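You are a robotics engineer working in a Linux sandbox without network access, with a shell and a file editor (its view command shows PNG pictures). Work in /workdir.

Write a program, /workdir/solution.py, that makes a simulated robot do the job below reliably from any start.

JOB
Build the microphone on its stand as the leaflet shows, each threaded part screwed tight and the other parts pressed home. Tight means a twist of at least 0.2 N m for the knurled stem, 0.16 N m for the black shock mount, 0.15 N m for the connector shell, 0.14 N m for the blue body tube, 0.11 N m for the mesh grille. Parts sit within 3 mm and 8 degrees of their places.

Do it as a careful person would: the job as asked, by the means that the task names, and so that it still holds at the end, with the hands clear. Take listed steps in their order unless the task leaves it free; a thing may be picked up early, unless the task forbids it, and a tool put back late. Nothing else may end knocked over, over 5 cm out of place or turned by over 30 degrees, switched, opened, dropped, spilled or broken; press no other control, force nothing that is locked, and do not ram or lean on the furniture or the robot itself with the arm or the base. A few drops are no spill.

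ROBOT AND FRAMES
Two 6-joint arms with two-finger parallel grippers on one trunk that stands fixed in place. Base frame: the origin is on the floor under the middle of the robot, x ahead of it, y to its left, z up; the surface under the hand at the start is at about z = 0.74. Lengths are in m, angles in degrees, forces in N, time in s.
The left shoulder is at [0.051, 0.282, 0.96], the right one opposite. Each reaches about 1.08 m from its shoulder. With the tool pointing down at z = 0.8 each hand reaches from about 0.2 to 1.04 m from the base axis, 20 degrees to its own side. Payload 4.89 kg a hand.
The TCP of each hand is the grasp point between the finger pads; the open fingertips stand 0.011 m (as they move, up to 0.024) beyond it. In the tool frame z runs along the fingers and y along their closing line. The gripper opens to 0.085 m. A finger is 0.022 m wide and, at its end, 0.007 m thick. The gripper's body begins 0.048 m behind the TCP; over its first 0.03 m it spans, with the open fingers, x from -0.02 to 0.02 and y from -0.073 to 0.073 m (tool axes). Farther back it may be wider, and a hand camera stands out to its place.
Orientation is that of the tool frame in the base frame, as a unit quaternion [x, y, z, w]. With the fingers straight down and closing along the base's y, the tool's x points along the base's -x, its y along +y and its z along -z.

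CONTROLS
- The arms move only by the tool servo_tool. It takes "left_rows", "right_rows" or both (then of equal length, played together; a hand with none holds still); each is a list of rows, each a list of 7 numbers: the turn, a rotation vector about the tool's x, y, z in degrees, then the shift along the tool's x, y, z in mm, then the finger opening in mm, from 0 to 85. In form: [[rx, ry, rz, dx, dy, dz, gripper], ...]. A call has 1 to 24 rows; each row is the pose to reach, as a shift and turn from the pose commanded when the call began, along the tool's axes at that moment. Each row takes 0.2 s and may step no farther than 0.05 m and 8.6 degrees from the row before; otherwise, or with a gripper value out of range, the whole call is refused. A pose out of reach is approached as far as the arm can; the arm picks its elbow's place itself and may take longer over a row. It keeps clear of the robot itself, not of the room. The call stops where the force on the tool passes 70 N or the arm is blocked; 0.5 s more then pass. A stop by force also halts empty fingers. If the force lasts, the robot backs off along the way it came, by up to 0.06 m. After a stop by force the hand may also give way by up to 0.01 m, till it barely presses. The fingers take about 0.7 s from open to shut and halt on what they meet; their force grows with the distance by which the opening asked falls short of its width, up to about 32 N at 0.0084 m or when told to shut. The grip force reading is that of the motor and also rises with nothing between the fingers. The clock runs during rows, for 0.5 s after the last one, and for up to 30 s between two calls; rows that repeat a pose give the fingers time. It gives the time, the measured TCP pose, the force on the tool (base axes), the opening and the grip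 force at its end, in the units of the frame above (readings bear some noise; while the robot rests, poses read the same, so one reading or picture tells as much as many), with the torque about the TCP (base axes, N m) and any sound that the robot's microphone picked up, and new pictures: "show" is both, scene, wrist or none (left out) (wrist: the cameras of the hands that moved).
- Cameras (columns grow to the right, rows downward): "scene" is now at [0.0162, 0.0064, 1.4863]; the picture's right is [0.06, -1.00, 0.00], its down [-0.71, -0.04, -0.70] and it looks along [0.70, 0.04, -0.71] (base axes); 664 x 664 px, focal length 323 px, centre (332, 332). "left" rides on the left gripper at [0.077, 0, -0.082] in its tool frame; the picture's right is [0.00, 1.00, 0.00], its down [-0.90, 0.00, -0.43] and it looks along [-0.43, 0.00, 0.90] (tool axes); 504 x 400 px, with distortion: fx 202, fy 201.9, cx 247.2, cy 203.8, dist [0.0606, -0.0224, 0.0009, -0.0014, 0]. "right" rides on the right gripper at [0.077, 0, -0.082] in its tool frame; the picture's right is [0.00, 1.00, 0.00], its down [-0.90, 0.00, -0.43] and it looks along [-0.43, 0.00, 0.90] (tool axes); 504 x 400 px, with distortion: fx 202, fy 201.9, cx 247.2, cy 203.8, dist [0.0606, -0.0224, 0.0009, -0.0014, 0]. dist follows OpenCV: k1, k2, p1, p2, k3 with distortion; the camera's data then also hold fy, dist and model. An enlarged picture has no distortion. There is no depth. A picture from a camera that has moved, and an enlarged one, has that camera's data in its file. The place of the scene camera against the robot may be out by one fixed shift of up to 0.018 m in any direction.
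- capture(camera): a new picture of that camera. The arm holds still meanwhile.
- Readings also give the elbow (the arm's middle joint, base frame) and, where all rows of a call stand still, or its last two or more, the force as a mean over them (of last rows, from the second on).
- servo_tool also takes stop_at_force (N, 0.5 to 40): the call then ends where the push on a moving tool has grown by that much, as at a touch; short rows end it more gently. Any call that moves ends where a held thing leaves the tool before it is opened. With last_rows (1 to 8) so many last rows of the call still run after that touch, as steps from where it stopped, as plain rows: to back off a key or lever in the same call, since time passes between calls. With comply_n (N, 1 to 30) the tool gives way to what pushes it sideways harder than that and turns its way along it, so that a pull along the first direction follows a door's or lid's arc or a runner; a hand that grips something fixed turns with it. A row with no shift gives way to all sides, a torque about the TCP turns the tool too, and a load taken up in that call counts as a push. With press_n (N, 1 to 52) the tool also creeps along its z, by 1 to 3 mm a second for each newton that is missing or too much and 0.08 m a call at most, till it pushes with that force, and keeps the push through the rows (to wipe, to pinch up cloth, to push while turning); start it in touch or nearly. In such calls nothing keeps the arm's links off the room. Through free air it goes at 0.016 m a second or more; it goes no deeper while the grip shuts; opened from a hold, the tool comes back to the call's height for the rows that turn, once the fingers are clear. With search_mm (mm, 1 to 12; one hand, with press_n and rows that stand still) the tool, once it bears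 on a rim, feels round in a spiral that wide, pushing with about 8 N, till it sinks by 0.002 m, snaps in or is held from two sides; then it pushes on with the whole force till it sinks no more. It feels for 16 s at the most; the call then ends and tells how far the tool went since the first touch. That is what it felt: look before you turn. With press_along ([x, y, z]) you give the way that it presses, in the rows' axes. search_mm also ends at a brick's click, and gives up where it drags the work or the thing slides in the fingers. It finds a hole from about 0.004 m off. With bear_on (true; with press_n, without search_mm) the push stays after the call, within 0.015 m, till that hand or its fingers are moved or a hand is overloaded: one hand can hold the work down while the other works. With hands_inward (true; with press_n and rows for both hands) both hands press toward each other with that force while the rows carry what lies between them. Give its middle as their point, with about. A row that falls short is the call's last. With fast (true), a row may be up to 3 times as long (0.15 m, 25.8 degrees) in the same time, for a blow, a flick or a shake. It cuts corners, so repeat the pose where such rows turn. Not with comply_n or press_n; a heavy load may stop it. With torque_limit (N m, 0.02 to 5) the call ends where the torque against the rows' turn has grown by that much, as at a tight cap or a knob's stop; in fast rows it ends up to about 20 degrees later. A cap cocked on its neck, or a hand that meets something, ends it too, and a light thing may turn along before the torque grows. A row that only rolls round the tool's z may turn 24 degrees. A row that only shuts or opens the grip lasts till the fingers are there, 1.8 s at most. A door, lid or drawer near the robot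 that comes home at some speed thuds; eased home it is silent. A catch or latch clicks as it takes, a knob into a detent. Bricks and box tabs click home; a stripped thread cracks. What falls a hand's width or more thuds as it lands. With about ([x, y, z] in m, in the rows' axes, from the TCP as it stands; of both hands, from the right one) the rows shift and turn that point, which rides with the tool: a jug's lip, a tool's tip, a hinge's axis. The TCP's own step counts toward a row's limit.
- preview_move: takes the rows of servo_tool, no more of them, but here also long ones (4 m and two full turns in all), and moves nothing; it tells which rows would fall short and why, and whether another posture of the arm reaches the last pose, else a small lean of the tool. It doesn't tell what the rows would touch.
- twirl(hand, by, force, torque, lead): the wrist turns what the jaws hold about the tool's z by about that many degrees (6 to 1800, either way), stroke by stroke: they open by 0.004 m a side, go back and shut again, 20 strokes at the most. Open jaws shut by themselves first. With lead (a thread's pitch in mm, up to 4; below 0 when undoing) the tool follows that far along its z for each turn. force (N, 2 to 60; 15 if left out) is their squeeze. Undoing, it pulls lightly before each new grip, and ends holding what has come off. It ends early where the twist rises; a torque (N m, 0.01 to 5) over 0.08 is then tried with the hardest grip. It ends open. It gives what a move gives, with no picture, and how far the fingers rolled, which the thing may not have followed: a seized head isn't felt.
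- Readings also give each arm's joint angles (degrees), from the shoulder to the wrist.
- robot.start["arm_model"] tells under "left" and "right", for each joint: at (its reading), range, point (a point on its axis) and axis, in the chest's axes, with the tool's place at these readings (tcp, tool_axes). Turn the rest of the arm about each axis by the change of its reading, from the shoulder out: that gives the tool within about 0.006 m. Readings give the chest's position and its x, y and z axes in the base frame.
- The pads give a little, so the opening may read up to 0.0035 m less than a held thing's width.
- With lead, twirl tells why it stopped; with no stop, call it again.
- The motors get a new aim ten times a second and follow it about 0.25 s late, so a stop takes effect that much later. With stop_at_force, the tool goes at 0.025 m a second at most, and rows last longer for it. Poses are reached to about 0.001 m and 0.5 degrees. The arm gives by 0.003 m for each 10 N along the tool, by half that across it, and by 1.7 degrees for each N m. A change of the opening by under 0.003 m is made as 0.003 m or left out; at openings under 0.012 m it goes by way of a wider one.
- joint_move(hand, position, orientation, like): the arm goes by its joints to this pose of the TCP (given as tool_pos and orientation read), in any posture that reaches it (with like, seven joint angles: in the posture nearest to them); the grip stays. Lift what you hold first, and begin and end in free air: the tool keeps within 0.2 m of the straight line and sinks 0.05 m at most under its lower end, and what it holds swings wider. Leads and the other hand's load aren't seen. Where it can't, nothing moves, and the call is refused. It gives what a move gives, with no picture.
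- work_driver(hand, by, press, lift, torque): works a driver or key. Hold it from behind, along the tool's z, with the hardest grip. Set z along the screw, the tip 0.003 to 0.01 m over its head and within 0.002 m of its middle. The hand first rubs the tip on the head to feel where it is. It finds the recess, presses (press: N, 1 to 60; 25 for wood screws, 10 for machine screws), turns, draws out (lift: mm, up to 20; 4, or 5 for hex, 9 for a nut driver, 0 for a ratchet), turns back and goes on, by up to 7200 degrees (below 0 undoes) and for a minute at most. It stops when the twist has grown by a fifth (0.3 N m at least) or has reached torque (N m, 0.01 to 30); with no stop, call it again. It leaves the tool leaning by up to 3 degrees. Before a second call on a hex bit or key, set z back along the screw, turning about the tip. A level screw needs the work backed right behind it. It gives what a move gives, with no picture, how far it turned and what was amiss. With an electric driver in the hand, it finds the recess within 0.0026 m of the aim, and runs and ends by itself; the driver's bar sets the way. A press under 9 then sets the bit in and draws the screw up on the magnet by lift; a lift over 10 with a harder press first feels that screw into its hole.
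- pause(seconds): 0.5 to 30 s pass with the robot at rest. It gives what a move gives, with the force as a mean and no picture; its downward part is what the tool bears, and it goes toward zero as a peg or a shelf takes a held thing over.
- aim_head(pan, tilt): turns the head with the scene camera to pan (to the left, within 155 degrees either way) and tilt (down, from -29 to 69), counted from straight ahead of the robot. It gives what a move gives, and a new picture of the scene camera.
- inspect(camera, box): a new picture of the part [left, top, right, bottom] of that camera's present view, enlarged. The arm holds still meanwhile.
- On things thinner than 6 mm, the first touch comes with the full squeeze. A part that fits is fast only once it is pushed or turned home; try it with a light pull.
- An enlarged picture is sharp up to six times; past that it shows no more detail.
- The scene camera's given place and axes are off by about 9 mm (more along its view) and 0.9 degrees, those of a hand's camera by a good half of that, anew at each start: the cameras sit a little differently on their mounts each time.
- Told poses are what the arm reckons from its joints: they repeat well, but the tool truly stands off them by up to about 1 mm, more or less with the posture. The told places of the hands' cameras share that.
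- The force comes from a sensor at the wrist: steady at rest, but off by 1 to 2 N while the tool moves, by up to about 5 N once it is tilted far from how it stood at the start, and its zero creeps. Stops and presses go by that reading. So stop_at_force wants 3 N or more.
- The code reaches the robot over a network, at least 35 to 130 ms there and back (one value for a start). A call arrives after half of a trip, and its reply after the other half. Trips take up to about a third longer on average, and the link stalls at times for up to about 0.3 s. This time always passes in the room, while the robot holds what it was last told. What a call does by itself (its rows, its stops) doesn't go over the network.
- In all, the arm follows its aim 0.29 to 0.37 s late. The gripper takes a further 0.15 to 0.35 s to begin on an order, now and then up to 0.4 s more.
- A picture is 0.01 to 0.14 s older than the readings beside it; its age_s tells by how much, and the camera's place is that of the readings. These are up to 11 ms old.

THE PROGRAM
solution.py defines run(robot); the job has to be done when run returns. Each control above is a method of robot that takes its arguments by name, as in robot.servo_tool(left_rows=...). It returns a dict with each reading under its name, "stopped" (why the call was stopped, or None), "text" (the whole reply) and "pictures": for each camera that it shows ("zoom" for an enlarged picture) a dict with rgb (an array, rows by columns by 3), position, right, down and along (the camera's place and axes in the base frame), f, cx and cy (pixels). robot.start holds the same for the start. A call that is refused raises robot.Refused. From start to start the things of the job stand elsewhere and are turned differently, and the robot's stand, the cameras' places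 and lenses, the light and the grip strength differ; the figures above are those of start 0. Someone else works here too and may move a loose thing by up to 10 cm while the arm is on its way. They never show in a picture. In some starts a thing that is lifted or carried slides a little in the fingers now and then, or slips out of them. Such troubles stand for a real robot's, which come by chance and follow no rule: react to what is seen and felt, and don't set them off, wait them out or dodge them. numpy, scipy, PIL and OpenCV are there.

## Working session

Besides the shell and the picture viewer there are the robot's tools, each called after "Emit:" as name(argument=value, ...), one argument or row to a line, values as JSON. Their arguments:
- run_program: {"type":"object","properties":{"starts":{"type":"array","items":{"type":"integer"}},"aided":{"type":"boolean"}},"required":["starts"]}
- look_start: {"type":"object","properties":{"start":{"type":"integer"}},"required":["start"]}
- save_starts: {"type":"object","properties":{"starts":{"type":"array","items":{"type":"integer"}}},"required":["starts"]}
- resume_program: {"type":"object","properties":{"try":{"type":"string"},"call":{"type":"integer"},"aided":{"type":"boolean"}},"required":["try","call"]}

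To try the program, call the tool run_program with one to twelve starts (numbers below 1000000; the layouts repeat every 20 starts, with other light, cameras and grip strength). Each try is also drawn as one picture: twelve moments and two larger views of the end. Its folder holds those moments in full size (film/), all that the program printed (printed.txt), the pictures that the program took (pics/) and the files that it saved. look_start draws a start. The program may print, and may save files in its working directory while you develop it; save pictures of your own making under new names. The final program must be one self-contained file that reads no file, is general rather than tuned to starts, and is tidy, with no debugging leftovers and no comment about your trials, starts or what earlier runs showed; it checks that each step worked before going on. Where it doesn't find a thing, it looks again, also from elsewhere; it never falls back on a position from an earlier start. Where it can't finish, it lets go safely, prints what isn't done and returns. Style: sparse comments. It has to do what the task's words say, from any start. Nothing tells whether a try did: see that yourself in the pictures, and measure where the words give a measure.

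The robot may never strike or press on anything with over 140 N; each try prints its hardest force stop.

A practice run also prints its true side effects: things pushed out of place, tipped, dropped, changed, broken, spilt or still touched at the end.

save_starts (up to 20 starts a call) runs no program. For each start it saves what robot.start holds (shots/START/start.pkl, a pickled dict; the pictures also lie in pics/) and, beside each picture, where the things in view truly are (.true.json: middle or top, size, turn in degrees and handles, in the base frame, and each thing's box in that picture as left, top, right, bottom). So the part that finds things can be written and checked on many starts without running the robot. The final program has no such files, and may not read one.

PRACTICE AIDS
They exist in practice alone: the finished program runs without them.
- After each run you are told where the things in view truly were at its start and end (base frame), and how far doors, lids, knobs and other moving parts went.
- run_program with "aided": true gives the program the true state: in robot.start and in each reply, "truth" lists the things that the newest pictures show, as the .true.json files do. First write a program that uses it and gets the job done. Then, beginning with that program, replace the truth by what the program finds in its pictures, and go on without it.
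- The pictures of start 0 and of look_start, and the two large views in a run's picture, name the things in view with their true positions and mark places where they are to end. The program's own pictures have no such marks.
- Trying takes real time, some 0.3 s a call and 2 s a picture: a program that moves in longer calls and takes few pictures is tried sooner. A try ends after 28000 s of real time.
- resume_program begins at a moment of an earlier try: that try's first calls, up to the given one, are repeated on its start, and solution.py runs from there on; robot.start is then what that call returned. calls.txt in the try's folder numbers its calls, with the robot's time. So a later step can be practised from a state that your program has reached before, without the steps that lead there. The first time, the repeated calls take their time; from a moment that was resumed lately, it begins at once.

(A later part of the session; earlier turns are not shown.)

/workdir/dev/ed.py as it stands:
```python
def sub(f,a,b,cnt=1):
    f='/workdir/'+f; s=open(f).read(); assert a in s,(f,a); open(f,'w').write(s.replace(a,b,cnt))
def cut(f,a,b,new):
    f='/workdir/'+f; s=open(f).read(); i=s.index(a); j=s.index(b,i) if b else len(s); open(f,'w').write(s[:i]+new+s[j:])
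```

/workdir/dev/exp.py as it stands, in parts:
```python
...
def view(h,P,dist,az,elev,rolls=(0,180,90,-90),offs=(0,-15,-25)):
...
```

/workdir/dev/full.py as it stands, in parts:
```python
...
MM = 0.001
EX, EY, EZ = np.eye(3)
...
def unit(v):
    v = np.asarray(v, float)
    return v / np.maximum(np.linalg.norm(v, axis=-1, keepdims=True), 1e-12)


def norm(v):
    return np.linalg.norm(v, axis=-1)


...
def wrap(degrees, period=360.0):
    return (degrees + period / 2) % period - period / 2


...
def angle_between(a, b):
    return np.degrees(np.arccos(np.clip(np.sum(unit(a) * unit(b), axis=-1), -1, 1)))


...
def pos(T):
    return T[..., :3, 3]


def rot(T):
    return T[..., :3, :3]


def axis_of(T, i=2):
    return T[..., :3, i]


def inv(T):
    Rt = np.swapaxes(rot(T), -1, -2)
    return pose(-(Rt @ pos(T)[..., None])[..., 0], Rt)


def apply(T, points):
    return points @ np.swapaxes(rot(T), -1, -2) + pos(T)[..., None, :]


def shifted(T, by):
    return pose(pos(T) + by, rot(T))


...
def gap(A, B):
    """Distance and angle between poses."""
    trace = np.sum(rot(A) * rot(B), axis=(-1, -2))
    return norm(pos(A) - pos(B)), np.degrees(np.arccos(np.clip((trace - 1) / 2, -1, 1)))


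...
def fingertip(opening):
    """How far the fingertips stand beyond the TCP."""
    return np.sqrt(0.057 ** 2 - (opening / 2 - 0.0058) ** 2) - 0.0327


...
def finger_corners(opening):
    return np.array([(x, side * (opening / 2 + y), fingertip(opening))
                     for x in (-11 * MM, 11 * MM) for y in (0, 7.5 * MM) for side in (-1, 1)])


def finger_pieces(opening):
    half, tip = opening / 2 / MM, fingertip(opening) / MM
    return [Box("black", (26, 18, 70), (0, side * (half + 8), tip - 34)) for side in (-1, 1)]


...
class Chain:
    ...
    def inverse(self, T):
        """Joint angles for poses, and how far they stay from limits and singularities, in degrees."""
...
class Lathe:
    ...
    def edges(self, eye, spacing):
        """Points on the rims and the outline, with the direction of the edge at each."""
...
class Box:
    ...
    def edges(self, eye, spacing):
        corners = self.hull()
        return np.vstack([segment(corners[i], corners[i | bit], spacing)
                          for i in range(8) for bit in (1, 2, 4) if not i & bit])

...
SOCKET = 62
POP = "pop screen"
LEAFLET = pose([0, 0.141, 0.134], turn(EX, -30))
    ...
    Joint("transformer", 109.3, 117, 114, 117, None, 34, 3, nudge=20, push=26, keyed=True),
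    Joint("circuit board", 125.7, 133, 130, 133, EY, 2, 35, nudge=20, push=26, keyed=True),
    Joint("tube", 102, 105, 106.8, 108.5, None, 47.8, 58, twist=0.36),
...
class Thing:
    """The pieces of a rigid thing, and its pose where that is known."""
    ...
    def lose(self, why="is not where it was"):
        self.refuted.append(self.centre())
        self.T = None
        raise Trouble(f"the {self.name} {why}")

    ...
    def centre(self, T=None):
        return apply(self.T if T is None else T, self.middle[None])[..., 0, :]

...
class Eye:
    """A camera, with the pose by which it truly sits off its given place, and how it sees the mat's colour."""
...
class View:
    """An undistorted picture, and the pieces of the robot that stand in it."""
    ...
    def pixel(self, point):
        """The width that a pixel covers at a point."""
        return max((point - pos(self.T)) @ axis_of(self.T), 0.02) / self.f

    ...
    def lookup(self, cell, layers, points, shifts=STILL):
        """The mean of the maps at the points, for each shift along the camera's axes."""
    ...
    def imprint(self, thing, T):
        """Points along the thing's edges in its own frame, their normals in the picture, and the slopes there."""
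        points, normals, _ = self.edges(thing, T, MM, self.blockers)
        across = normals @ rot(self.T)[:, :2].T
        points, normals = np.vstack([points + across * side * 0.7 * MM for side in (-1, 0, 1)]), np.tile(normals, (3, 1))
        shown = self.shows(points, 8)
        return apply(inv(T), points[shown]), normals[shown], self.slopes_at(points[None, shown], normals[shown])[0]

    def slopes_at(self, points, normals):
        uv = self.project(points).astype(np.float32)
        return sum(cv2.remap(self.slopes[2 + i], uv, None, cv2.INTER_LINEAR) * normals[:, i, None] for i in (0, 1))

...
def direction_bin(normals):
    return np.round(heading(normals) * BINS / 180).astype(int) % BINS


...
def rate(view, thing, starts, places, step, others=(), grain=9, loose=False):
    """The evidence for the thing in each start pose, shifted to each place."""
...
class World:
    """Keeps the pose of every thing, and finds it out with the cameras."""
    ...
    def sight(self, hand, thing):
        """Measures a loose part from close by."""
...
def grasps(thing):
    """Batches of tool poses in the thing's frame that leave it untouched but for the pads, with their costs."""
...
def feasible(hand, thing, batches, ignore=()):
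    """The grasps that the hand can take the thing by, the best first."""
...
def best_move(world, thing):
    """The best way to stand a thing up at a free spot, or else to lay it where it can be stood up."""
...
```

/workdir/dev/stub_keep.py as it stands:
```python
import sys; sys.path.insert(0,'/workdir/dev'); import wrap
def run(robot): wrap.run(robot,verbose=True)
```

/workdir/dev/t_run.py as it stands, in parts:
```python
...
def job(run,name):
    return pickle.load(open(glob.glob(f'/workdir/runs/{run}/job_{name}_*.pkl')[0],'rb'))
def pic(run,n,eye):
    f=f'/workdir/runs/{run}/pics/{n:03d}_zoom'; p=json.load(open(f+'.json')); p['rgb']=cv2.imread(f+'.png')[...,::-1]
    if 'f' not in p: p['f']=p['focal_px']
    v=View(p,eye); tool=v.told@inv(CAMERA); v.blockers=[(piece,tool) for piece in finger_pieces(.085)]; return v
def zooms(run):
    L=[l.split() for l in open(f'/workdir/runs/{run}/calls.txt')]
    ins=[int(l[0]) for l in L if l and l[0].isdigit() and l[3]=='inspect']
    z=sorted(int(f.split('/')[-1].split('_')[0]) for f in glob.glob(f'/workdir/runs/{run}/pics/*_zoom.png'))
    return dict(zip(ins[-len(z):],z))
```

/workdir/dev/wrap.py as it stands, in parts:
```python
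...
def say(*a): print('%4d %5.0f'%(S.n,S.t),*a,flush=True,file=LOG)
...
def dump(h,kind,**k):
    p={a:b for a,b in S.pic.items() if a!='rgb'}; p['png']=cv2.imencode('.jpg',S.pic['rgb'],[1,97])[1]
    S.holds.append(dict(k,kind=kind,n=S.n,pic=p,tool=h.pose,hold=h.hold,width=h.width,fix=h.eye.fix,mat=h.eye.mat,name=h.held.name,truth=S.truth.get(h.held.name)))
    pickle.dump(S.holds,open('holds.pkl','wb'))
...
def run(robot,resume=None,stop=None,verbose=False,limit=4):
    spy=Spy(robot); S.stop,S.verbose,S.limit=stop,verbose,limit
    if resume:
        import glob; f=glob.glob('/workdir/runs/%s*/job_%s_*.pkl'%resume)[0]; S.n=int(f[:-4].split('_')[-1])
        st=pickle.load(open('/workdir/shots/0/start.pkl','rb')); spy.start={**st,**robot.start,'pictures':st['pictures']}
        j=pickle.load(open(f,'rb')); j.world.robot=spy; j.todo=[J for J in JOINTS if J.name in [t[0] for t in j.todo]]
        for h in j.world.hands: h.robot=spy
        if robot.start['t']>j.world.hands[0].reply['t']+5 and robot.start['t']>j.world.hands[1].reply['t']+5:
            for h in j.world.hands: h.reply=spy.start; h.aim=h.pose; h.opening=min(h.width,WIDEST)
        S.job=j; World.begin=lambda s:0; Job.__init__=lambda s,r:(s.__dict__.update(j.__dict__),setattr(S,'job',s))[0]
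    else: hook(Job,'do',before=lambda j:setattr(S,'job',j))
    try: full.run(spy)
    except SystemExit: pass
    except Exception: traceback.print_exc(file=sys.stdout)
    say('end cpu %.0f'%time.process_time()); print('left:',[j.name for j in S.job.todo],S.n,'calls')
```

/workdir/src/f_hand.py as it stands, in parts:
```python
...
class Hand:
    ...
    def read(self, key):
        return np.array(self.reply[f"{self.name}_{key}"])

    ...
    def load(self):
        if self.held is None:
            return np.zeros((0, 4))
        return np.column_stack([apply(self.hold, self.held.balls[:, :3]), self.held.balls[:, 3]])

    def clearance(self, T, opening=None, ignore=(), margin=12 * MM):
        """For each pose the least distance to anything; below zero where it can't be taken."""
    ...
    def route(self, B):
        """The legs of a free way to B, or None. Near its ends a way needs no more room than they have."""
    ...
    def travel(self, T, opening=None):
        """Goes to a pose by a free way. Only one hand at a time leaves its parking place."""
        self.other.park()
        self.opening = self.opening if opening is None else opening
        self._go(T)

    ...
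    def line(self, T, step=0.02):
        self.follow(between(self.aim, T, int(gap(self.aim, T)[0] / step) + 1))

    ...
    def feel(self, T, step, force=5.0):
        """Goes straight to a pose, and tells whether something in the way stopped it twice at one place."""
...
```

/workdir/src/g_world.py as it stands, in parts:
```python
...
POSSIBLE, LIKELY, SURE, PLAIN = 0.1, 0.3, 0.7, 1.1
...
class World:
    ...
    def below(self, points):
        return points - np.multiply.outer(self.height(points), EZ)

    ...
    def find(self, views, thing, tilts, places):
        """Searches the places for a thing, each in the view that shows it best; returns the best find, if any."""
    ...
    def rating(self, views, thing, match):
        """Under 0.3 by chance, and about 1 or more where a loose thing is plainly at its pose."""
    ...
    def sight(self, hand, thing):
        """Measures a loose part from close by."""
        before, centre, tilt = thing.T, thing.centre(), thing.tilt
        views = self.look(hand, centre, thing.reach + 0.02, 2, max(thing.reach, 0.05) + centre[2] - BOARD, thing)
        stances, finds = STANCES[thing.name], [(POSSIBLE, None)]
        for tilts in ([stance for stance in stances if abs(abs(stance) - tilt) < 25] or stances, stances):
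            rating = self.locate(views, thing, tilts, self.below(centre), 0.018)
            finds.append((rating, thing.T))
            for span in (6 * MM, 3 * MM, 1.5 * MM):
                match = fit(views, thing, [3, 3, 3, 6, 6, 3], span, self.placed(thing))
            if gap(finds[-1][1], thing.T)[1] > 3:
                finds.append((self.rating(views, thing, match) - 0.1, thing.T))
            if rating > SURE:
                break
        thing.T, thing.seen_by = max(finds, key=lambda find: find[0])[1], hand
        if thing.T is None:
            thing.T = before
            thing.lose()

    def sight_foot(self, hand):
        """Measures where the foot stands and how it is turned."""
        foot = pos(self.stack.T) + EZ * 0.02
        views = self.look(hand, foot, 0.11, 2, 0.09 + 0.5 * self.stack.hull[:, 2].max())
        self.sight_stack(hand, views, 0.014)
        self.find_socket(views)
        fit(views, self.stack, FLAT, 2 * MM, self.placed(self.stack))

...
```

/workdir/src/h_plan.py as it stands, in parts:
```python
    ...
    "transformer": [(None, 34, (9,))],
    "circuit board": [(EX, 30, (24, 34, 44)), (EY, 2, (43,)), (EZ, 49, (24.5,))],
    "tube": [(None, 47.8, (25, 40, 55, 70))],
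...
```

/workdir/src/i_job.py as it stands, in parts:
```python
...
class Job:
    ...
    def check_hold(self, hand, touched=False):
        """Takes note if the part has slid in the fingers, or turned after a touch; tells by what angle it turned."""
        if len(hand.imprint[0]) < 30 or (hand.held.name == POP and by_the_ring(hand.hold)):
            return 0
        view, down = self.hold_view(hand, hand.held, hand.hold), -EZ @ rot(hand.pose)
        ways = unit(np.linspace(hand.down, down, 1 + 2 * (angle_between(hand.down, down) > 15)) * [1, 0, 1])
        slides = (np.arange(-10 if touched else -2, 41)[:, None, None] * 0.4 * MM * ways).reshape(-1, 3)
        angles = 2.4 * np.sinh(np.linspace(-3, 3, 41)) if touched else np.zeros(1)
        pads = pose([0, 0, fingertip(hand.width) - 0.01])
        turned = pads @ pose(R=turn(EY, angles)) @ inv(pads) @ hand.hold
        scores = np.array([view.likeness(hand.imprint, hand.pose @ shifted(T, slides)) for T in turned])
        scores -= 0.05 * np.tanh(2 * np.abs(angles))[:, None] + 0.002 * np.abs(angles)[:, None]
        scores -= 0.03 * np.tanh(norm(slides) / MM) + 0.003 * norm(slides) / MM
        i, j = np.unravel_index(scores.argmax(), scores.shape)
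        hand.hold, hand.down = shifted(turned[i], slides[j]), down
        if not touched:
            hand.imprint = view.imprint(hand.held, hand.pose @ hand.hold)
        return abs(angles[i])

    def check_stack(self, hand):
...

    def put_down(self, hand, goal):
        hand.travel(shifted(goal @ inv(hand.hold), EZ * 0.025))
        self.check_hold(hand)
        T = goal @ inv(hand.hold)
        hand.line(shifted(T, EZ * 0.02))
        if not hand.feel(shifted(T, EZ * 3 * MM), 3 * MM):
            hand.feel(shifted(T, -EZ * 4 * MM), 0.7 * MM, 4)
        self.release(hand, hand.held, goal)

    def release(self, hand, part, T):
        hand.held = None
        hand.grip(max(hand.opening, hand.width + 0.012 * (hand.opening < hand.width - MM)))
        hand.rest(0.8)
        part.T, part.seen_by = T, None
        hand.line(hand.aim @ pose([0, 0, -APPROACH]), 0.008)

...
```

View /tmp/m.png

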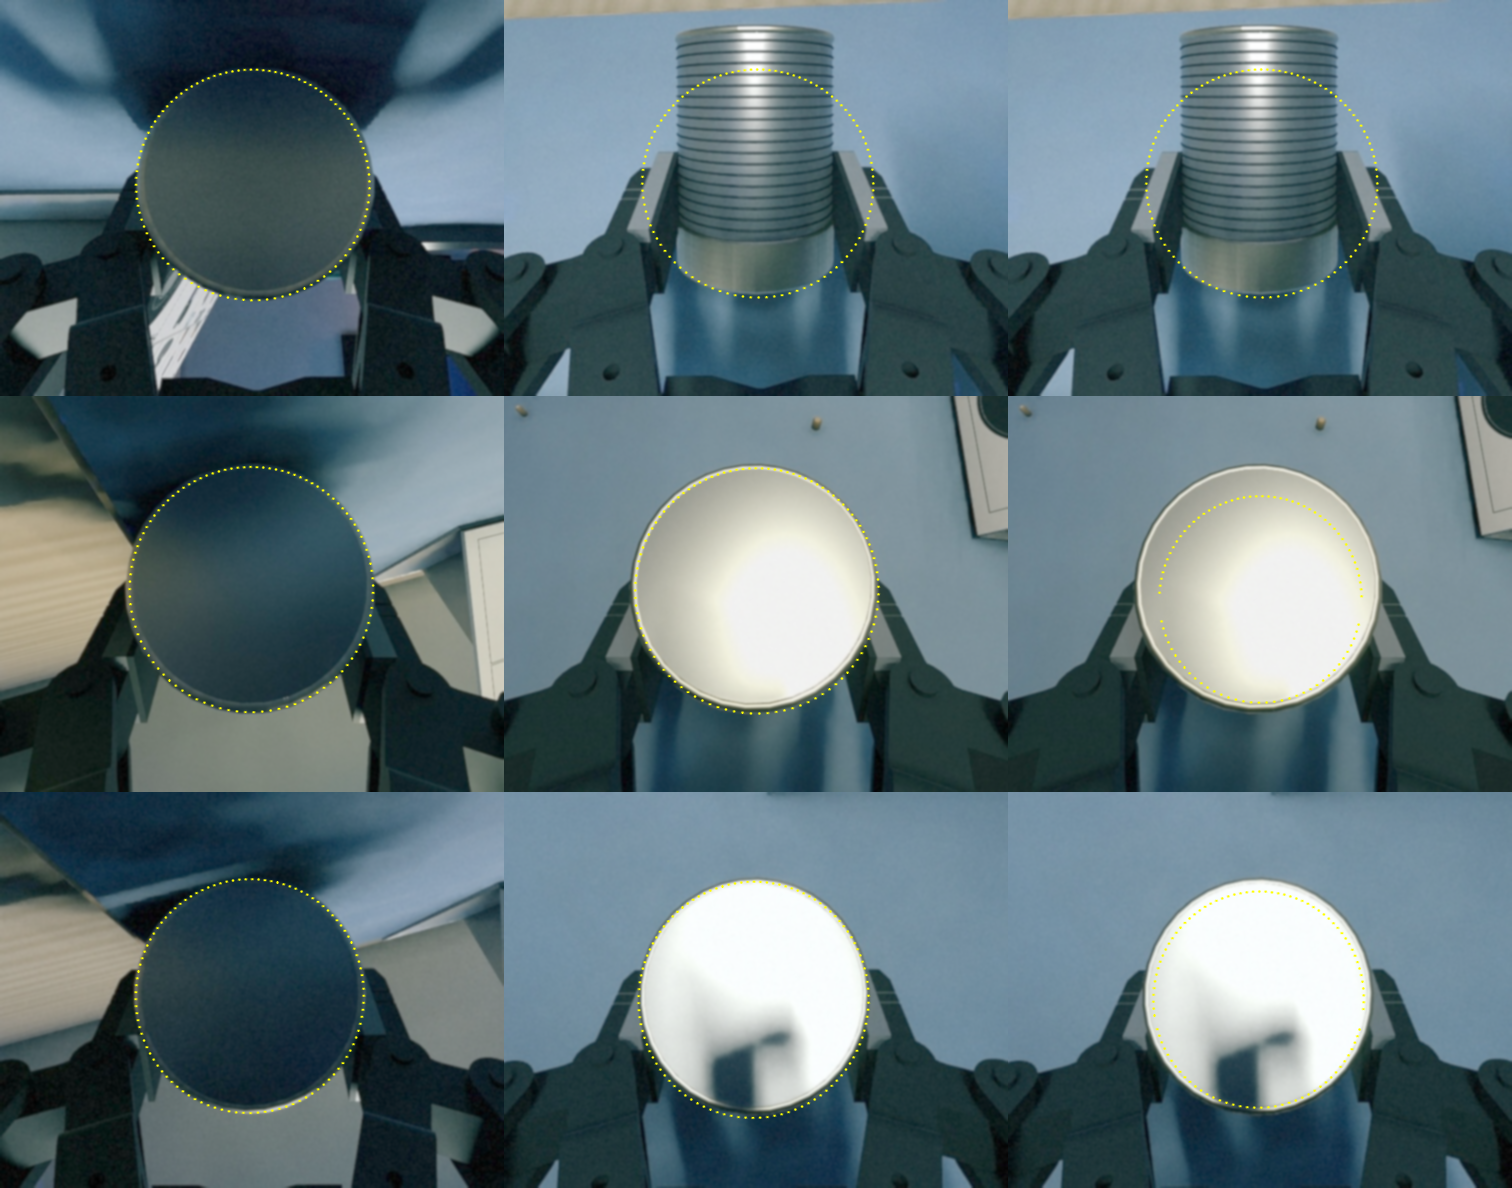

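```bash
cd /workdir/dev; cat > t_route.py <<'EOF'
from mock import *
import pickle,glob,full,sys
r,name,n=sys.argv[1:4]
j=pickle.load(open(glob.glob(f'/workdir/runs/{r}/job_{name}_*.pkl')[0],'rb'))
H=pickle.load(open(f'/workdir/runs/{r}/holds.pkl','rb')); k=[i for i,h in enumerate(H) if h['n']==int(n)][0]
a,b=H[k-1],H[k]
w=j.world; th=w.things[a['name']]; th.T=None; h=w.hands[1]
h.aim=shifted(a['tool'],EZ*.03); h.held=th; h.hold=a['hold']; h.opening=a['width']-.011
legs=h.route(b['tool'])
np.set_printoptions(precision=3,suppress=True)
for leg in legs:
    print('leg',len(leg))
    for T,c in list(zip(leg,h.clearance(leg)))[::3]: print(pos(T), round(angle_between(axis_of(T),-EZ)),'tilt',round(angle_between(axis_of(T@h.hold),EZ)),'room %.1f low %.1f'%(c/MM,(apply(T@h.hold,th.hull)[:,2].min()-BOARD)/MM),h.chain.inverse(T)[0].round(0))
print(inv(a['hold'])[:3])
EOF
python t_route.py 062_start328 grille 1025; sed -n 1018,1028p ../runs/062_start328/calls.txt
```

```text
leg 1
[ 0.574 -0.463  0.815] 40 tilt 90 room 20.0 low 32.4 [ -35.   26.  113.  113.   59. -133.]
leg 6
[ 0.568 -0.458  0.818] 38 tilt 88 room 20.0 low 33.5 [ -34.   25.  113.  113.   61. -132.]
[ 0.55  -0.443  0.825] 31 tilt 81 room 20.0 low 36.9 [ -30.   22.  114.  113.   68. -127.]
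leg 27
[ 0.539 -0.435  0.83 ] 25 tilt 73 room 20.0 low 37.8 [ -26.   20.  114.  114.   75. -122.]
[ 0.542 -0.438  0.83 ] 19 tilt 66 room 20.0 low 34.1 [ -22.   20.  113.  115.   83. -118.]
[ 0.546 -0.442  0.83 ] 16 tilt 58 room 20.0 low 31.3 [ -19.   21.  112.  117.   90. -114.]
[ 0.549 -0.446  0.83 ] 15 tilt 49 room 20.0 low 29.5 [ -15.   21.  112.  120.   98. -109.]
[ 0.552 -0.45   0.83 ] 19 tilt 41 room 20.0 low 28.5 [ -12.   22.  113.  123.  105. -105.]
[ 0.556 -0.453  0.83 ] 24 tilt 32 room 20.0 low 28.5 [  -9.   23.  114.  127.  112. -102.]
[ 0.559 -0.457  0.83 ] 31 tilt 24 room 20.0 low 29.7 [ -6.  24. 116. 132. 120. -98.]
[ 0.562 -0.461  0.83 ] 38 tilt 15 room 20.0 low 32.1 [ -3.  26. 117. 138. 128. -94.]
[ 0.566 -0.465  0.83 ] 45 tilt 6 room 20.0 low 35.6 [ -1.  28. 119. 146. 135. -92.]
leg 4
[ 0.567 -0.459  0.828] 50 tilt 0 room 20.0 low 35.6 [  1.  31. 120. 150. 140. -89.]
[ 0.563 -0.434  0.82 ] 50 tilt 0 room 20.0 low 27.5 [  4.  31. 119. 147. 140. -84.]
leg 1
[ 0.563 -0.434  0.816] 50 tilt 0 room 19.7 low 24.1 [  4.  32. 119. 147. 140. -84.]
[[ 0.003 -1.     0.003 -0.   ]
 [-0.641 -0.004 -0.768  0.005]
 [ 0.768 -0.    -0.641  0.04 ]]
1018 2408.6 s servo_tool
1019 2409.9 s pause
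1020 2410.2 s inspect
1021 2413.5 s servo_tool
1022 2418.8 s servo_tool
1023 2420.9 s servo_tool
1024 2422.2 s pause
1025 2422.5 s inspect
1026 2423.7 s servo_tool
1027 2425.8 s servo_tool
1028 2427.3 s servo_tool
```

```bash
cd /workdir/dev; cat > t_like.py <<'EOF'
import pickle,sys,glob
from mock import *
import full
def view_of(h):
    p=dict(h['pic'],rgb=cv2.imdecode(h['pic']['png'],1)); e=Eye(); e.fix,e.mat=h['fix'],h['mat']
    return View(p,e,[(pc,h['tool']) for pc in finger_pieces(h['width'])])
def sat(s,k): return s/np.sqrt(np.sum(s*s,-1,keepdims=True)+k*k)
def like(v,imp,poses,mode,n0):
    pts,nor,old=imp; new=v.slopes_at(apply(poses,pts),nor); noise=v.noise
    if mode>0:
        k=[0,4,8,16][mode]; old,new,noise=sat(old,k*n0),sat(new,k*noise),1/k
    alike=2*np.sum(old*new,-1)/(np.sum(old*old+new*new,-1)+noise**2)
    return np.maximum(alike,-.5*alike).mean(-1)
res=[]
for f in sorted(glob.glob('/workdir/runs/05[89]*/holds.pkl')+glob.glob('/workdir/runs/06*/holds.pkl')):
    H=pickle.load(open(f,'rb'))
    for a,b in zip(H,H[1:]):
        if a['kind']!='take' or b['kind']!='check' or not b['truth'] or a['name']=='pop screen' or not a['truth']: continue
        th=Thing(a['name']); va,vb=view_of(a),view_of(b); imp=va.imprint(th,a['tool']@a['hold'])
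        if len(imp[0])<30: continue
        d0,d1=-EZ@rot(a['tool']),-EZ@rot(b['tool'])
        ways=unit(np.linspace(d0,d1,1+2*(angle_between(d0,d1)>15))*[1,0,1]); slides=(np.arange(-2,41)[:,None,None]*.4*MM*ways).reshape(-1,3)
        P=b['tool']@shifted(a['hold'],slides); pen=.03*np.tanh(norm(slides)/MM)+.003*norm(slides)/MM
        e0=(th.centre(a['tool']@a['hold'])-a['truth']['centre'])@rot(a['tool'])
        E=norm((((th.centre(P)-b['truth']['centre'])@rot(b['tool']))-e0*0)[:,[0,2]])/MM
        S=[like(vb,imp,P,m,va.noise) for m in range(4)]
        pts,nor,_=vb.edges(th,P[2*len(ways)],MM,vb.blockers); cell=max(2,round(MM/vb.pixel(th.centre(P[0]))))
        edge=vb.lookup(cell,direction_bin(nor),pts,((pos(P)-pos(P[2*len(ways)]))@rot(vb.T)).astype(np.float32))
        res.append((f.split('/')[-2],b['n'],a['name'],E,S,edge,pen,norm(slides)/MM))
pickle.dump(res,open('/tmp/like.pkl','wb'))
EOF
OMP_NUM_THREADS=1 python t_like.py; cat > t_like2.py <<'EOF'
import pickle,numpy as np
res=pickle.load(open('/tmp/like.pkl','rb')); print(len(res),'real slides',sum(r[3][r[7].argmin()]>r[3].min()+2 for r in res))
for m in range(4):
  for lam in (0,.25,.5,1):
    for pw in (1,1.6):
      e=np.array([r[3][(r[4][m]+lam*r[5]-pw*r[6]).argmax()] for r in res])
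      print(m,lam,pw,'rms %.2f >2:%d >3:%d >5:%d'%(np.sqrt(np.mean(np.minimum(e,5)**2)),(e>2).sum(),(e>3).sum(),(e>5).sum()),[(r[0][-3:],r[1],r[2][:4],round(x)) for r,x in zip(res,e) if x>3][:7] if pw==1 and lam in(0,.5) else '')
EOF
python t_like2.py
```

```text
361 real slides 10
0 0 1 rms 1.17 >2:20 >3:10 >5:5 [('rt9', 211, 'stem', 13), ('rt9', 881, 'caps', 4), ('313', 133, 'stem', 4), ('315', 926, 'gril', 23), ('312', 770, 'deck', 3), ('317', 820, 'caps', 4), ('321', 555, 'circ', 4)]
0 0 1.6 rms 1.12 >2:17 >3:9 >5:5 
0 0.25 1 rms 0.94 >2:6 >3:3 >5:2 
0 0.25 1.6 rms 0.94 >2:6 >3:3 >5:2 
0 0.5 1 rms 0.93 >2:7 >3:3 >5:2 [('315', 926, 'gril', 23), ('317', 820, 'caps', 4), ('328', 1025, 'gril', 18)]
0 0.5 1.6 rms 0.91 >2:5 >3:3 >5:2 
0 1 1 rms 1.00 >2:12 >3:4 >5:2 
0 1 1.6 rms 0.94 >2:9 >3:3 >5:2 
1 0 1 rms 1.01 >2:9 >3:5 >5:3 [('315', 926, 'gril', 23), ('314', 546, 'circ', 10), ('317', 521, 'circ', 4), ('317', 820, 'caps', 4), ('328', 1025, 'gril', 21)]
1 0 1.6 rms 0.97 >2:6 >3:4 >5:3 
1 0.25 1 rms 0.99 >2:11 >3:4 >5:2 
1 0.25 1.6 rms 0.94 >2:8 >3:3 >5:2 
1 0.5 1 rms 0.97 >2:10 >3:4 >5:2 [('315', 926, 'gril', 23), ('317', 521, 'circ', 4), ('317', 820, 'caps', 4), ('328', 1025, 'gril', 18)]
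1 0.5 1.6 rms 0.96 >2:9 >3:4 >5:2 
1 1 1 rms 0.99 >2:12 >3:4 >5:2 
1 1 1.6 rms 0.98 >2:12 >3:4 >5:2 
2 0 1 rms 1.04 >2:12 >3:5 >5:4 [('315', 926, 'gril', 23), ('317', 820, 'caps', 4), ('321', 555, 'circ', 16), ('318', 910, 'gril', 6), ('328', 1025, 'gril', 19)]
2 0 1.6 rms 0.98 >2:7 >3:4 >5:3 
2 0.25 1 rms 0.96 >2:9 >3:3 >5:2 
2 0.25 1.6 rms 0.94 >2:8 >3:3 >5:2 
2 0.5 1 rms 0.98 >2:10 >3:4 >5:2 [('315', 926, 'gril', 23), ('317', 521, 'circ', 4), ('317', 820, 'caps', 4), ('328', 1025, 'gril', 18)]
2 0.5 1.6 rms 0.94 >2:9 >3:3 >5:2 
2 1 1 rms 1.00 >2:12 >3:4 >5:2 
2 1 1.6 rms 0.98 >2:12 >3:4 >5:2 
3 0 1 rms 1.08 >2:13 >3:6 >5:5 [('rt9', 211, 'stem', 13), ('315', 926, 'gril', 23), ('317', 820, 'caps', 4), ('321', 555, 'circ', 16), ('318', 910, 'gril', 6), ('328', 1025, 'gril', 19)]
3 0 1.6 rms 1.00 >2:9 >3:5 >5:3 
3 0.25 1 rms 0.96 >2:8 >3:3 >5:2 
3 0.25 1.6 rms 0.93 >2:7 >3:3 >5:2 
3 0.5 1 rms 0.95 >2:8 >3:3 >5:2 [('315', 926, 'gril', 23), ('317', 820, 'caps', 4), ('328', 1025, 'gril', 18)]
3 0.5 1.6 rms 0.92 >2:6 >3:3 >5:2 
3 1 1 rms 0.99 >2:12 >3:4 >5:2 
3 1 1.6 rms 0.94 >2:9 >3:3 >5:2 
```

```bash
cd /workdir/runs; awk '/===== grille/{p=1} p' 059_start315/log.txt | head -16 | cut -c1-170; cd ../dev; cat > t_piv.py <<'EOF'
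import pickle,glob
from mock import *
np.set_printoptions(precision=1,suppress=True)
for f in sorted(glob.glob('/workdir/runs/05[789]*/holds.pkl')+glob.glob('/workdir/runs/06*/holds.pkl')):
    H=pickle.load(open(f,'rb'))
    for a,b in zip(H,H[1:]):
        if a['kind']!='take' or b['kind']!='check' or not b['truth'] or a['name']==POP: continue
        t0,t1=angle_between(axis_of(a['tool']@a['hold']),EZ),angle_between(axis_of(b['tool']@a['hold']),EZ)
        d=abs(t1-b['truth']['tilt'])
        if (a['name']=='grille' and t0>45 and t1<10) or d>4:
            c=apply(inv(a['hold']),np.array([[0,0,fingertip(a['width'])-.014]]))[0]/MM
            print(f.split('/')[-2],b['n'],a['name'],'w%.1f'%(a['width']/MM),'contact',c,'lean %.0f->%.0f'%(angle_between(axis_of(a['tool']),-EZ),angle_between(axis_of(b['tool']),-EZ)),'tilt %.0f->%.0f true %.0f'%(t0,t1,b['truth']['tilt']))
EOF
python t_piv.py
```

```text
 867  1878 ===== grille cpu 106
 875  1894 sight right grille m[0.52 0.74] [1.22 1.04] err [-1.26  0.64  0.25] tilt 90/90
 885  1931 sight left grille m[0.5  0.61] [1.04 0.93] err [-0.68 -0.15  0.25] tilt 90/90
 885  1931 shift grille left cost 3.9 lean 10->10 tilt 90 w50 to [ 0.54 -0.28]
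 893  1955 took grille w49.3 f 36.4 marks 1611 err [-0.95  0.08  0.65] tilt 90/90
 897  1962   SLID 0.58/0.66 [-0.14  0.   -0.79] 0.0 err [-0.48 -0.07  1.05] tilt 90/91
 913  1993 sight right grille m[0.62 0.69] [0.93 0.88] err [-0.98 -0.29  0.25] tilt 90/90
 913  1993 shift grille right cost 2.3 lean 40->50 tilt 0 w50 to [ 0.52 -0.28]
 921  2019 took grille w48.4 f 36.4 marks 471 err [-1.23 -0.16  0.35] tilt 90/90
 926  2031   hold 0.38/0.45 err [-1.2  21.46  9.29] tilt 0/0
 939  2055 stack right m[0.63 0.63] err [-0.92 -1.08] yaw -0.7
 946  2069 sight right grille m[0.7  0.71] [0.65 0.65] err [-1.13 -0.33 -0.25] tilt 0/0
 954  2081 took grille w50.1 f 40.1 marks 1179 err [-1.09  0.89 -0.15] tilt 0/0
 958  2090   hover m[0.72] [-0.57 -0.02  0.  ]
 960  2092   hold 0.47/0.49 err [-0.91 -0.78 -0.55] tilt 0/0
 969  2111   hop [-0.12  0.5  -6.5 ]  [ 0.1  0.3 -0.6]
057_start2 1028 capsule w8.8 contact [ 0.2 -0.  31.9] lean 10->1 tilt 10->0 true 68
057_start2 1268 capsule w9.2 contact [-0.   0.  31.6] lean 10->1 tilt 11->0 true 63
057_start2 1323 capsule w8.8 contact [-0.2 -0.  31.5] lean 3->0 tilt 3->0 true 78
057_start3 924 grille w49.6 contact [ 0.   0.5 36.1] lean 40->50 tilt 89->0 true 1
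057_start4 902 capsule w9.3 contact [-0.8  0.  32. ] lean 4->0 tilt 4->0 true 79
057_start4 960 capsule w9.3 contact [-0.3  0.  32.1] lean 5->0 tilt 5->0 true 80
057_start4 1017 capsule w9.3 contact [-0.2  0.  31.9] lean 5->0 tilt 5->0 true 71
058_start6 928 grille w49.1 contact [-1.4  5.3 52.6] lean 33->60 tilt 90->0 true 1
058_start7 980 grille w49.6 contact [-1.3  4.9 37.7] lean 25->69 tilt 90->1 true 1
058_start8 1014 grille w49.1 contact [ 0.   0.2 35.4] lean 40->50 tilt 90->0 true 1
058_start9 989 grille w49.2 contact [ 0.  -0.1 36. ] lean 40->50 tilt 90->0 true 0
059_start310 900 grille w50.0 contact [ 0.   0.3 22. ] lean 30->60 tilt 90->0 true 1
059_start311 991 grille w49.6 contact [ 0.8  2.9 55.1] lean 61->29 tilt 90->0 true 1
059_start313 838 grille w49.3 contact [ 0.   0.7 62.1] lean 60->30 tilt 90->0 true 0
059_start315 926 grille w48.4 contact [ 0.  -0.1 36. ] lean 40->50 tilt 90->0 true 0
060_start312 958 grille w48.5 contact [-0.  -0.7 35.8] lean 40->50 tilt 90->0 true 3
060_start314 82 grille w50.0 contact [-0.   0.  36.1] lean 40->50 tilt 90->0 true 1
060_start316 82 grille w50.0 contact [ 0.  -0.1 35.5] lean 40->50 tilt 90->0 true 1
060_start317 927 grille w48.7 contact [-0.   0.1 35.7] lean 30->60 tilt 90->0 true 1
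061_start320 974 grille w50.0 contact [ 0.   5.2 25.3] lean 30->60 tilt 90->0 true 1
061_start321 904 grille w48.8 contact [ 0.  -0.8 35.9] lean 40->50 tilt 90->0 true 1
061_start324 937 grille w48.3 contact [-0.  -0.7 35.2] lean 40->50 tilt 90->0 true 0
062_start318 910 grille w49.6 contact [ 1.   3.8 40.9] lean 52->40 tilt 90->0 true 1
062_start319 843 grille w49.1 contact [-0.   3.9 40.3] lean 50->40 tilt 90->0 true 1
062_start328 1025 grille w48.4 contact [-0.  -0.2 35.3] lean 40->50 tilt 90->0 true 64
062_start328 1083 grille w48.4 contact [ 0.  -0.2 35.6] lean 40->50 tilt 90->0 true 2
062_start330 918 grille w49.1 contact [ 0.   4.9 39.6] lean 30->60 tilt 90->0 true 1
062_start338 905 grille w49.7 contact [ 1.2  4.5 40.1] lean 43->50 tilt 90->0 true 1
```

```bash
cd /workdir/dev; python - <<'EOF'
s=open('t_like.py').read()
a=s.index("        pts,nor,_=vb.edges"); b=s.index("        res.append")
s=s[:a]+"        edge=rate(vb,th,(b['tool']@a['hold'])[None],slides@rot(b['tool']).T,MM,vb.blockers,30)[0]\n"+s[b:]
s=s.replace("for m in range(4)]","for m in range(1)]")
open('t_like3.py','w').write(s)
EOF
OMP_NUM_THREADS=1 python t_like3.py; sed -i 's/for m in range(4)/for m in range(len(res[0][4]))/' t_like2.py; python t_like2.py
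```

```text
361 real slides 10
0 0 1 rms 1.17 >2:20 >3:10 >5:5 [('rt9', 211, 'stem', 13), ('rt9', 881, 'caps', 4), ('313', 133, 'stem', 4), ('315', 926, 'gril', 23), ('312', 770, 'deck', 3), ('317', 820, 'caps', 4), ('321', 555, 'circ', 4)]
0 0 1.6 rms 1.12 >2:17 >3:9 >5:5 
0 0.25 1 rms 0.94 >2:6 >3:3 >5:2 
0 0.25 1.6 rms 0.93 >2:6 >3:3 >5:2 
0 0.5 1 rms 0.94 >2:7 >3:3 >5:2 [('315', 926, 'gril', 23), ('317', 820, 'caps', 4), ('328', 1025, 'gril', 19)]
0 0.5 1.6 rms 0.93 >2:7 >3:3 >5:2 
0 1 1 rms 0.96 >2:7 >3:3 >5:2 
0 1 1.6 rms 0.94 >2:7 >3:3 >5:2 
```

```bash
cd /workdir; cp dev/stub_keep.py solution.py; cd dev; python - <<'EOF'
from ed import *
sub('src/i_job.py','''        scores -= 0.05 * np.tanh(2''','''        if not touched:
            shifts = slides @ rot(hand.pose).T
            scores += 0.4 * rate(view, hand.held, hand.pose @ turned, shifts, MM, view.blockers, 30)
        scores -= 0.05 * np.tanh(2''')
cut('src/i_job.py','    def put_down(self','    def release(','''    def put_down(self, hand, goal):
        planned = goal @ inv(hand.hold)
        hand.travel(shifted(planned, EZ * 0.025))
        self.check_hold(hand)
        T = goal @ inv(hand.hold)
        hand.line(shifted(T, EZ * 0.02))
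        if not hand.feel(shifted(T, EZ * 3 * MM), 3 * MM):
            hand.feel(shifted(T, -EZ * (4 * MM + max(0, pos(T)[2] - pos(planned)[2]))), 0.7 * MM, 4)
        self.release(hand, hand.held, goal)

''')
sub('src/h_plan.py','(EX, 30, (24, 34, 44))','(EX, 30, (14, 24, 34, 44))')
cut('src/g_world.py','            if gap(finds[-1][1], thing.T)[1] > 3:','    def sight_foot(','''            overhangs = np.ptp(self.below(apply(thing.T, thing.hull))[:, 2]) > MM
            if overhangs or gap(finds[-1][1], thing.T)[1] > 3:
                finds.append((self.rating(views, thing, match) + (0.05 if overhangs else -0.1), thing.T))
            if rating > SURE:
                break
        thing.T = max(finds, key=lambda find: find[0])[1]
        if thing.T is None:
            thing.T = before
            thing.lose()
        thing.seen_by = hand if norm((thing.centre() - centre)[:2]) < 0.012 else None

''')
sub('dev/wrap.py',"say('end cpu %.0f'%time.process_time())","import resource; say('end cpu %.0f rss %.0fMB'%(time.process_time(),resource.getrusage(0).ru_maxrss/1024))")
EOF
cd ..; python build.py; ls -l --time-style=full-iso runs/062*/log.txt runs/062*/solution.py | awk '{print $7,$9}'; cat dev/t_sight2.py; cat dev/t_run.py
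```

```text
16:03:43.171786421 runs/062_start318/log.txt
15:21:49.279315740 runs/062_start318/solution.py
16:03:26.015785794 runs/062_start319/log.txt
15:21:49.051543324 runs/062_start319/solution.py
15:22:43.007696504 runs/062_start325/log.txt
15:21:48.992525537 runs/062_start325/solution.py
16:08:03.875795949 runs/062_start328/log.txt
15:22:02.666634952 runs/062_start328/solution.py
15:22:05.155695120 runs/062_start329/log.txt
15:22:03.336842182 runs/062_start329/solution.py
16:04:36.303788363 runs/062_start330/log.txt
15:21:49.362092425 runs/062_start330/solution.py
16:03:59.131787004 runs/062_start338/log.txt
15:22:02.826087373 runs/062_start338/solution.py
16:08:06.991796063 runs/062_start342/log.txt
15:22:02.702137660 runs/062_start342/solution.py
from t_run import *
import re,os
def under(views):
    A=np.zeros((3,3)); b=np.zeros(3)
    for v in views:
        d=unit(v.rays((v.size/2.)[None])[0]); P=np.eye(3)-np.outer(d,d); A+=P; b+=P@pos(v.T)
    return np.linalg.solve(A,b)
name=sys.argv[1]; ims=[]
for f in sorted(glob.glob('/workdir/runs/0[5-9]*/log.txt')):
    run=f.split('/')[-2]
    if not os.path.exists(f'/workdir/runs/{run}/job_damper_'+'') and not glob.glob(f'/workdir/runs/{run}/job_damper_*'): continue
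    if len(sys.argv)>2 and not any(run.startswith(a) for a in sys.argv[2:]): continue
    z=zooms(run); calls=sorted(z); step='damper'
    for l in open(f):
        if m:=re.match(r'\s*\d+\s+\d+ ===== (.*) cpu',l): step=m[1]
        if not (m:=re.match(r'\s*(\d+)\s+\d+ sight (left|right) %s m\[.*?\] (\[.*?\]).*tilt (\d+)/'%name,l)): continue
        try: j=job(run,step.replace(' ',''))
        except Exception as e: continue
        W=j.world; h=[h for h in W.hands if h.name==m[2]][0]; i=calls.index(int(m[1]))
        views=[pic(run,z[c],h.eye) for c in calls[i-1:i+1]]; th=W.things[name]=Thing(name); p=under(views)
        th.T=shifted(th.resting(int(m[4]),[0])[0],[p[0],p[1],BOARD]); W.look=lambda *a,**k:views; R=[]; r0=World.rating
        W.rating=lambda *a:(R.append(r0(W,*a)),R[-1])[1]
        try: W.sight(h,th); print(run,m[1],'was',m[3],m[4],'now',np.round(R,2),'tilt %.0f'%th.tilt,flush=True)
        except Trouble as e: print(run,m[1],'was',m[3],'LOST',np.round(R,2))
        ims+=[cv2.resize(draw(v,[th]),(252,200),interpolation=cv2.INTER_AREA) for v in views]
sheet(ims,8)
"""Helpers to replay pictures of a run offline."""
from mock import *
def job(run,name):
    return pickle.load(open(glob.glob(f'/workdir/runs/{run}/job_{name}_*.pkl')[0],'rb'))
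def pic(run,n,eye):
    f=f'/workdir/runs/{run}/pics/{n:03d}_zoom'; p=json.load(open(f+'.json')); p['rgb']=cv2.imread(f+'.png')[...,::-1]
    if 'f' not in p: p['f']=p['focal_px']
    v=View(p,eye); tool=v.told@inv(CAMERA); v.blockers=[(piece,tool) for piece in finger_pieces(.085)]; return v
def zooms(run):
    L=[l.split() for l in open(f'/workdir/runs/{run}/calls.txt')]
    ins=[int(l[0]) for l in L if l and l[0].isdigit() and l[3]=='inspect']
    z=sorted(int(f.split('/')[-1].split('_')[0]) for f in glob.glob(f'/workdir/runs/{run}/pics/*_zoom.png'))
    return dict(zip(ins[-len(z):],z))
```

```bash
cd /workdir/dev; cat > t_pcb2.py <<'EOF'
from t_run import *
np.set_printoptions(precision=4,suppress=True)
for run,n in (('061_start322',67),('062_start342',69)):
    j=job(run,'damper'); W=j.world; h=W.hands[1]; z=zooms(run); calls=sorted(z); i=calls.index(n)
    views=[pic(run,z[c],h.eye) for c in calls[i-1:i+1]]; th=W.things['circuit board']; W.look=lambda *a,**k:views
    R=[]; r0=World.rating; W.rating=lambda *a:(R.append(r0(W,*a)),R[-1])[1]
    W.sight(h,th); print(R,th.centre(),th.tilt,th.seen_by)
    m=best_move(W,th); T=th.T@m.grasp.T; print(m.cost,m.grasp.width,'contact',apply(m.grasp.T,np.array([[0,0,fingertip(.03)]]))/MM,'corners z',apply(T,finger_corners(.03))[:,2].min(),'goal tilt',angle_between(axis_of(m.goal),EZ),'lean',angle_between(axis_of(T),-EZ))
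    print(apply(inv(th.T)@T,finger_corners(.03))[::2]/MM)
EOF
OMP_NUM_THREADS=1 python t_pcb2.py
```

```text
[np.float64(0.44741971043447176), np.float64(0.5405072636034429), np.float64(0.44741971043447176), np.float64(0.5405072636034429)] [ 0.3316 -0.3566  0.75  ] 75.4460902898732 <full.Hand object at 0x7fcaf7218050>
5.797804928449575 0.03 contact [[-0.      0.5579 15.1576]] corners z 0.7471774138634955 goal tilt 92.0 lean 5.446101961013511
[[-15.      -3.2043  25.4942]
 [-22.5     -3.2043  25.4942]
 [-15.       4.3202   4.8209]
 [-22.5      4.3202   4.8209]]
[np.float64(0.48217653282041273), np.float64(0.8483251506578868), np.float64(0.48217653282041273), np.float64(0.8483251506578868)] [ 0.331  -0.3565  0.7491] 75.61132889687308 <full.Hand object at 0x7fcb0ad2f820>
5.818324735466794 0.03 contact [[-0.      0.5579 15.1576]] corners z 0.7461407140046997 goal tilt 92.0 lean 5.619977475354668
[[-15.      -3.2043  25.4942]
 [-22.5     -3.2043  25.4942]
 [-15.       4.3202   4.8209]
 [-22.5      4.3202   4.8209]]
```

```bash
cd /workdir/dev; cat >> t_pcb2.py <<'EOF'
print('board edge',apply(inv(W.bench.T),th.centre()[None]))
for hh in W.hands:
  for g in feasible(hh,th,grasps(th))[:14]:
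    T=th.T@g.T; print(hh.name,'%.2f'%g.cost,g.width,g.opening,'lean %.0f'%angle_between(axis_of(T),-EZ),(apply(g.T,finger_corners(g.width))[::4,1:]/MM).round(1).tolist(),axis_of(T,0).round(1))
EOF
OMP_NUM_THREADS=1 python t_pcb2.py | tail -30
```

```text
[np.float64(0.44741971043447176), np.float64(0.5405072636034429), np.float64(0.44741971043447176), np.float64(0.5405072636034429)] [ 0.3316 -0.3566  0.75  ] 75.4460902898732 <full.Hand object at 0x7f2b8b748050>
5.797804928449575 0.03 contact [[-0.      0.5579 15.1576]] corners z 0.7471774138634955 goal tilt 92.0 lean 5.446101961013511
[[-15.      -3.2043  25.4942]
 [-22.5     -3.2043  25.4942]
 [-15.       4.3202   4.8209]
 [-22.5      4.3202   4.8209]]
[np.float64(0.48217653282041273), np.float64(0.8483251506578868), np.float64(0.48217653282041273), np.float64(0.8483251506578868)] [ 0.331  -0.3565  0.7491] 75.61132889687308 <full.Hand object at 0x7f2b9f2eb820>
5.818324735466794 0.03 contact [[-0.      0.5579 15.1576]] corners z 0.7461407140046997 goal tilt 92.0 lean 5.619977475354668
[[-15.      -3.2043  25.4942]
 [-22.5     -3.2043  25.4942]
 [-15.       4.3202   4.8209]
 [-22.5      4.3202   4.8209]]
board edge [[ 0.3867 -0.2797 -0.0029]]
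right 1.10 0.03 0.041999999999999996 lean 6 [[-6.4, 27.0], [1.1, 6.3]] [-1.  -0.   0.1]
right 1.23 0.03 0.041999999999999996 lean 6 [[-7.5, 23.0], [0.0, 2.3]] [-1.  -0.   0.1]
right 1.25 0.03 0.041999999999999996 lean 6 [[1.1, 6.3], [-6.4, 27.0]] [ 1.   0.  -0.1]
right 1.38 0.03 0.041999999999999996 lean 6 [[0.0, 2.3], [-7.5, 23.0]] [ 1.   0.  -0.1]
right 1.43 0.03 0.041999999999999996 lean 6 [[-6.4, 17.0], [1.1, -3.7]] [-1.  -0.   0.1]
right 1.58 0.03 0.041999999999999996 lean 6 [[1.1, -3.7], [-6.4, 17.0]] [ 1.   0.  -0.1]
right 1.70 0.03 0.041999999999999996 lean 6 [[-3.2, 25.5], [4.3, 4.8]] [-1.  -0.   0.1]
right 1.84 0.03 0.041999999999999996 lean 6 [[4.3, 4.8], [-3.2, 25.5]] [ 1.   0.  -0.1]
right 2.03 0.03 0.041999999999999996 lean 6 [[-3.2, 15.5], [4.3, -5.2]] [-1.  -0.   0.1]
right 2.18 0.03 0.041999999999999996 lean 6 [[4.3, -5.2], [-3.2, 15.5]] [ 1.   0.  -0.1]
```

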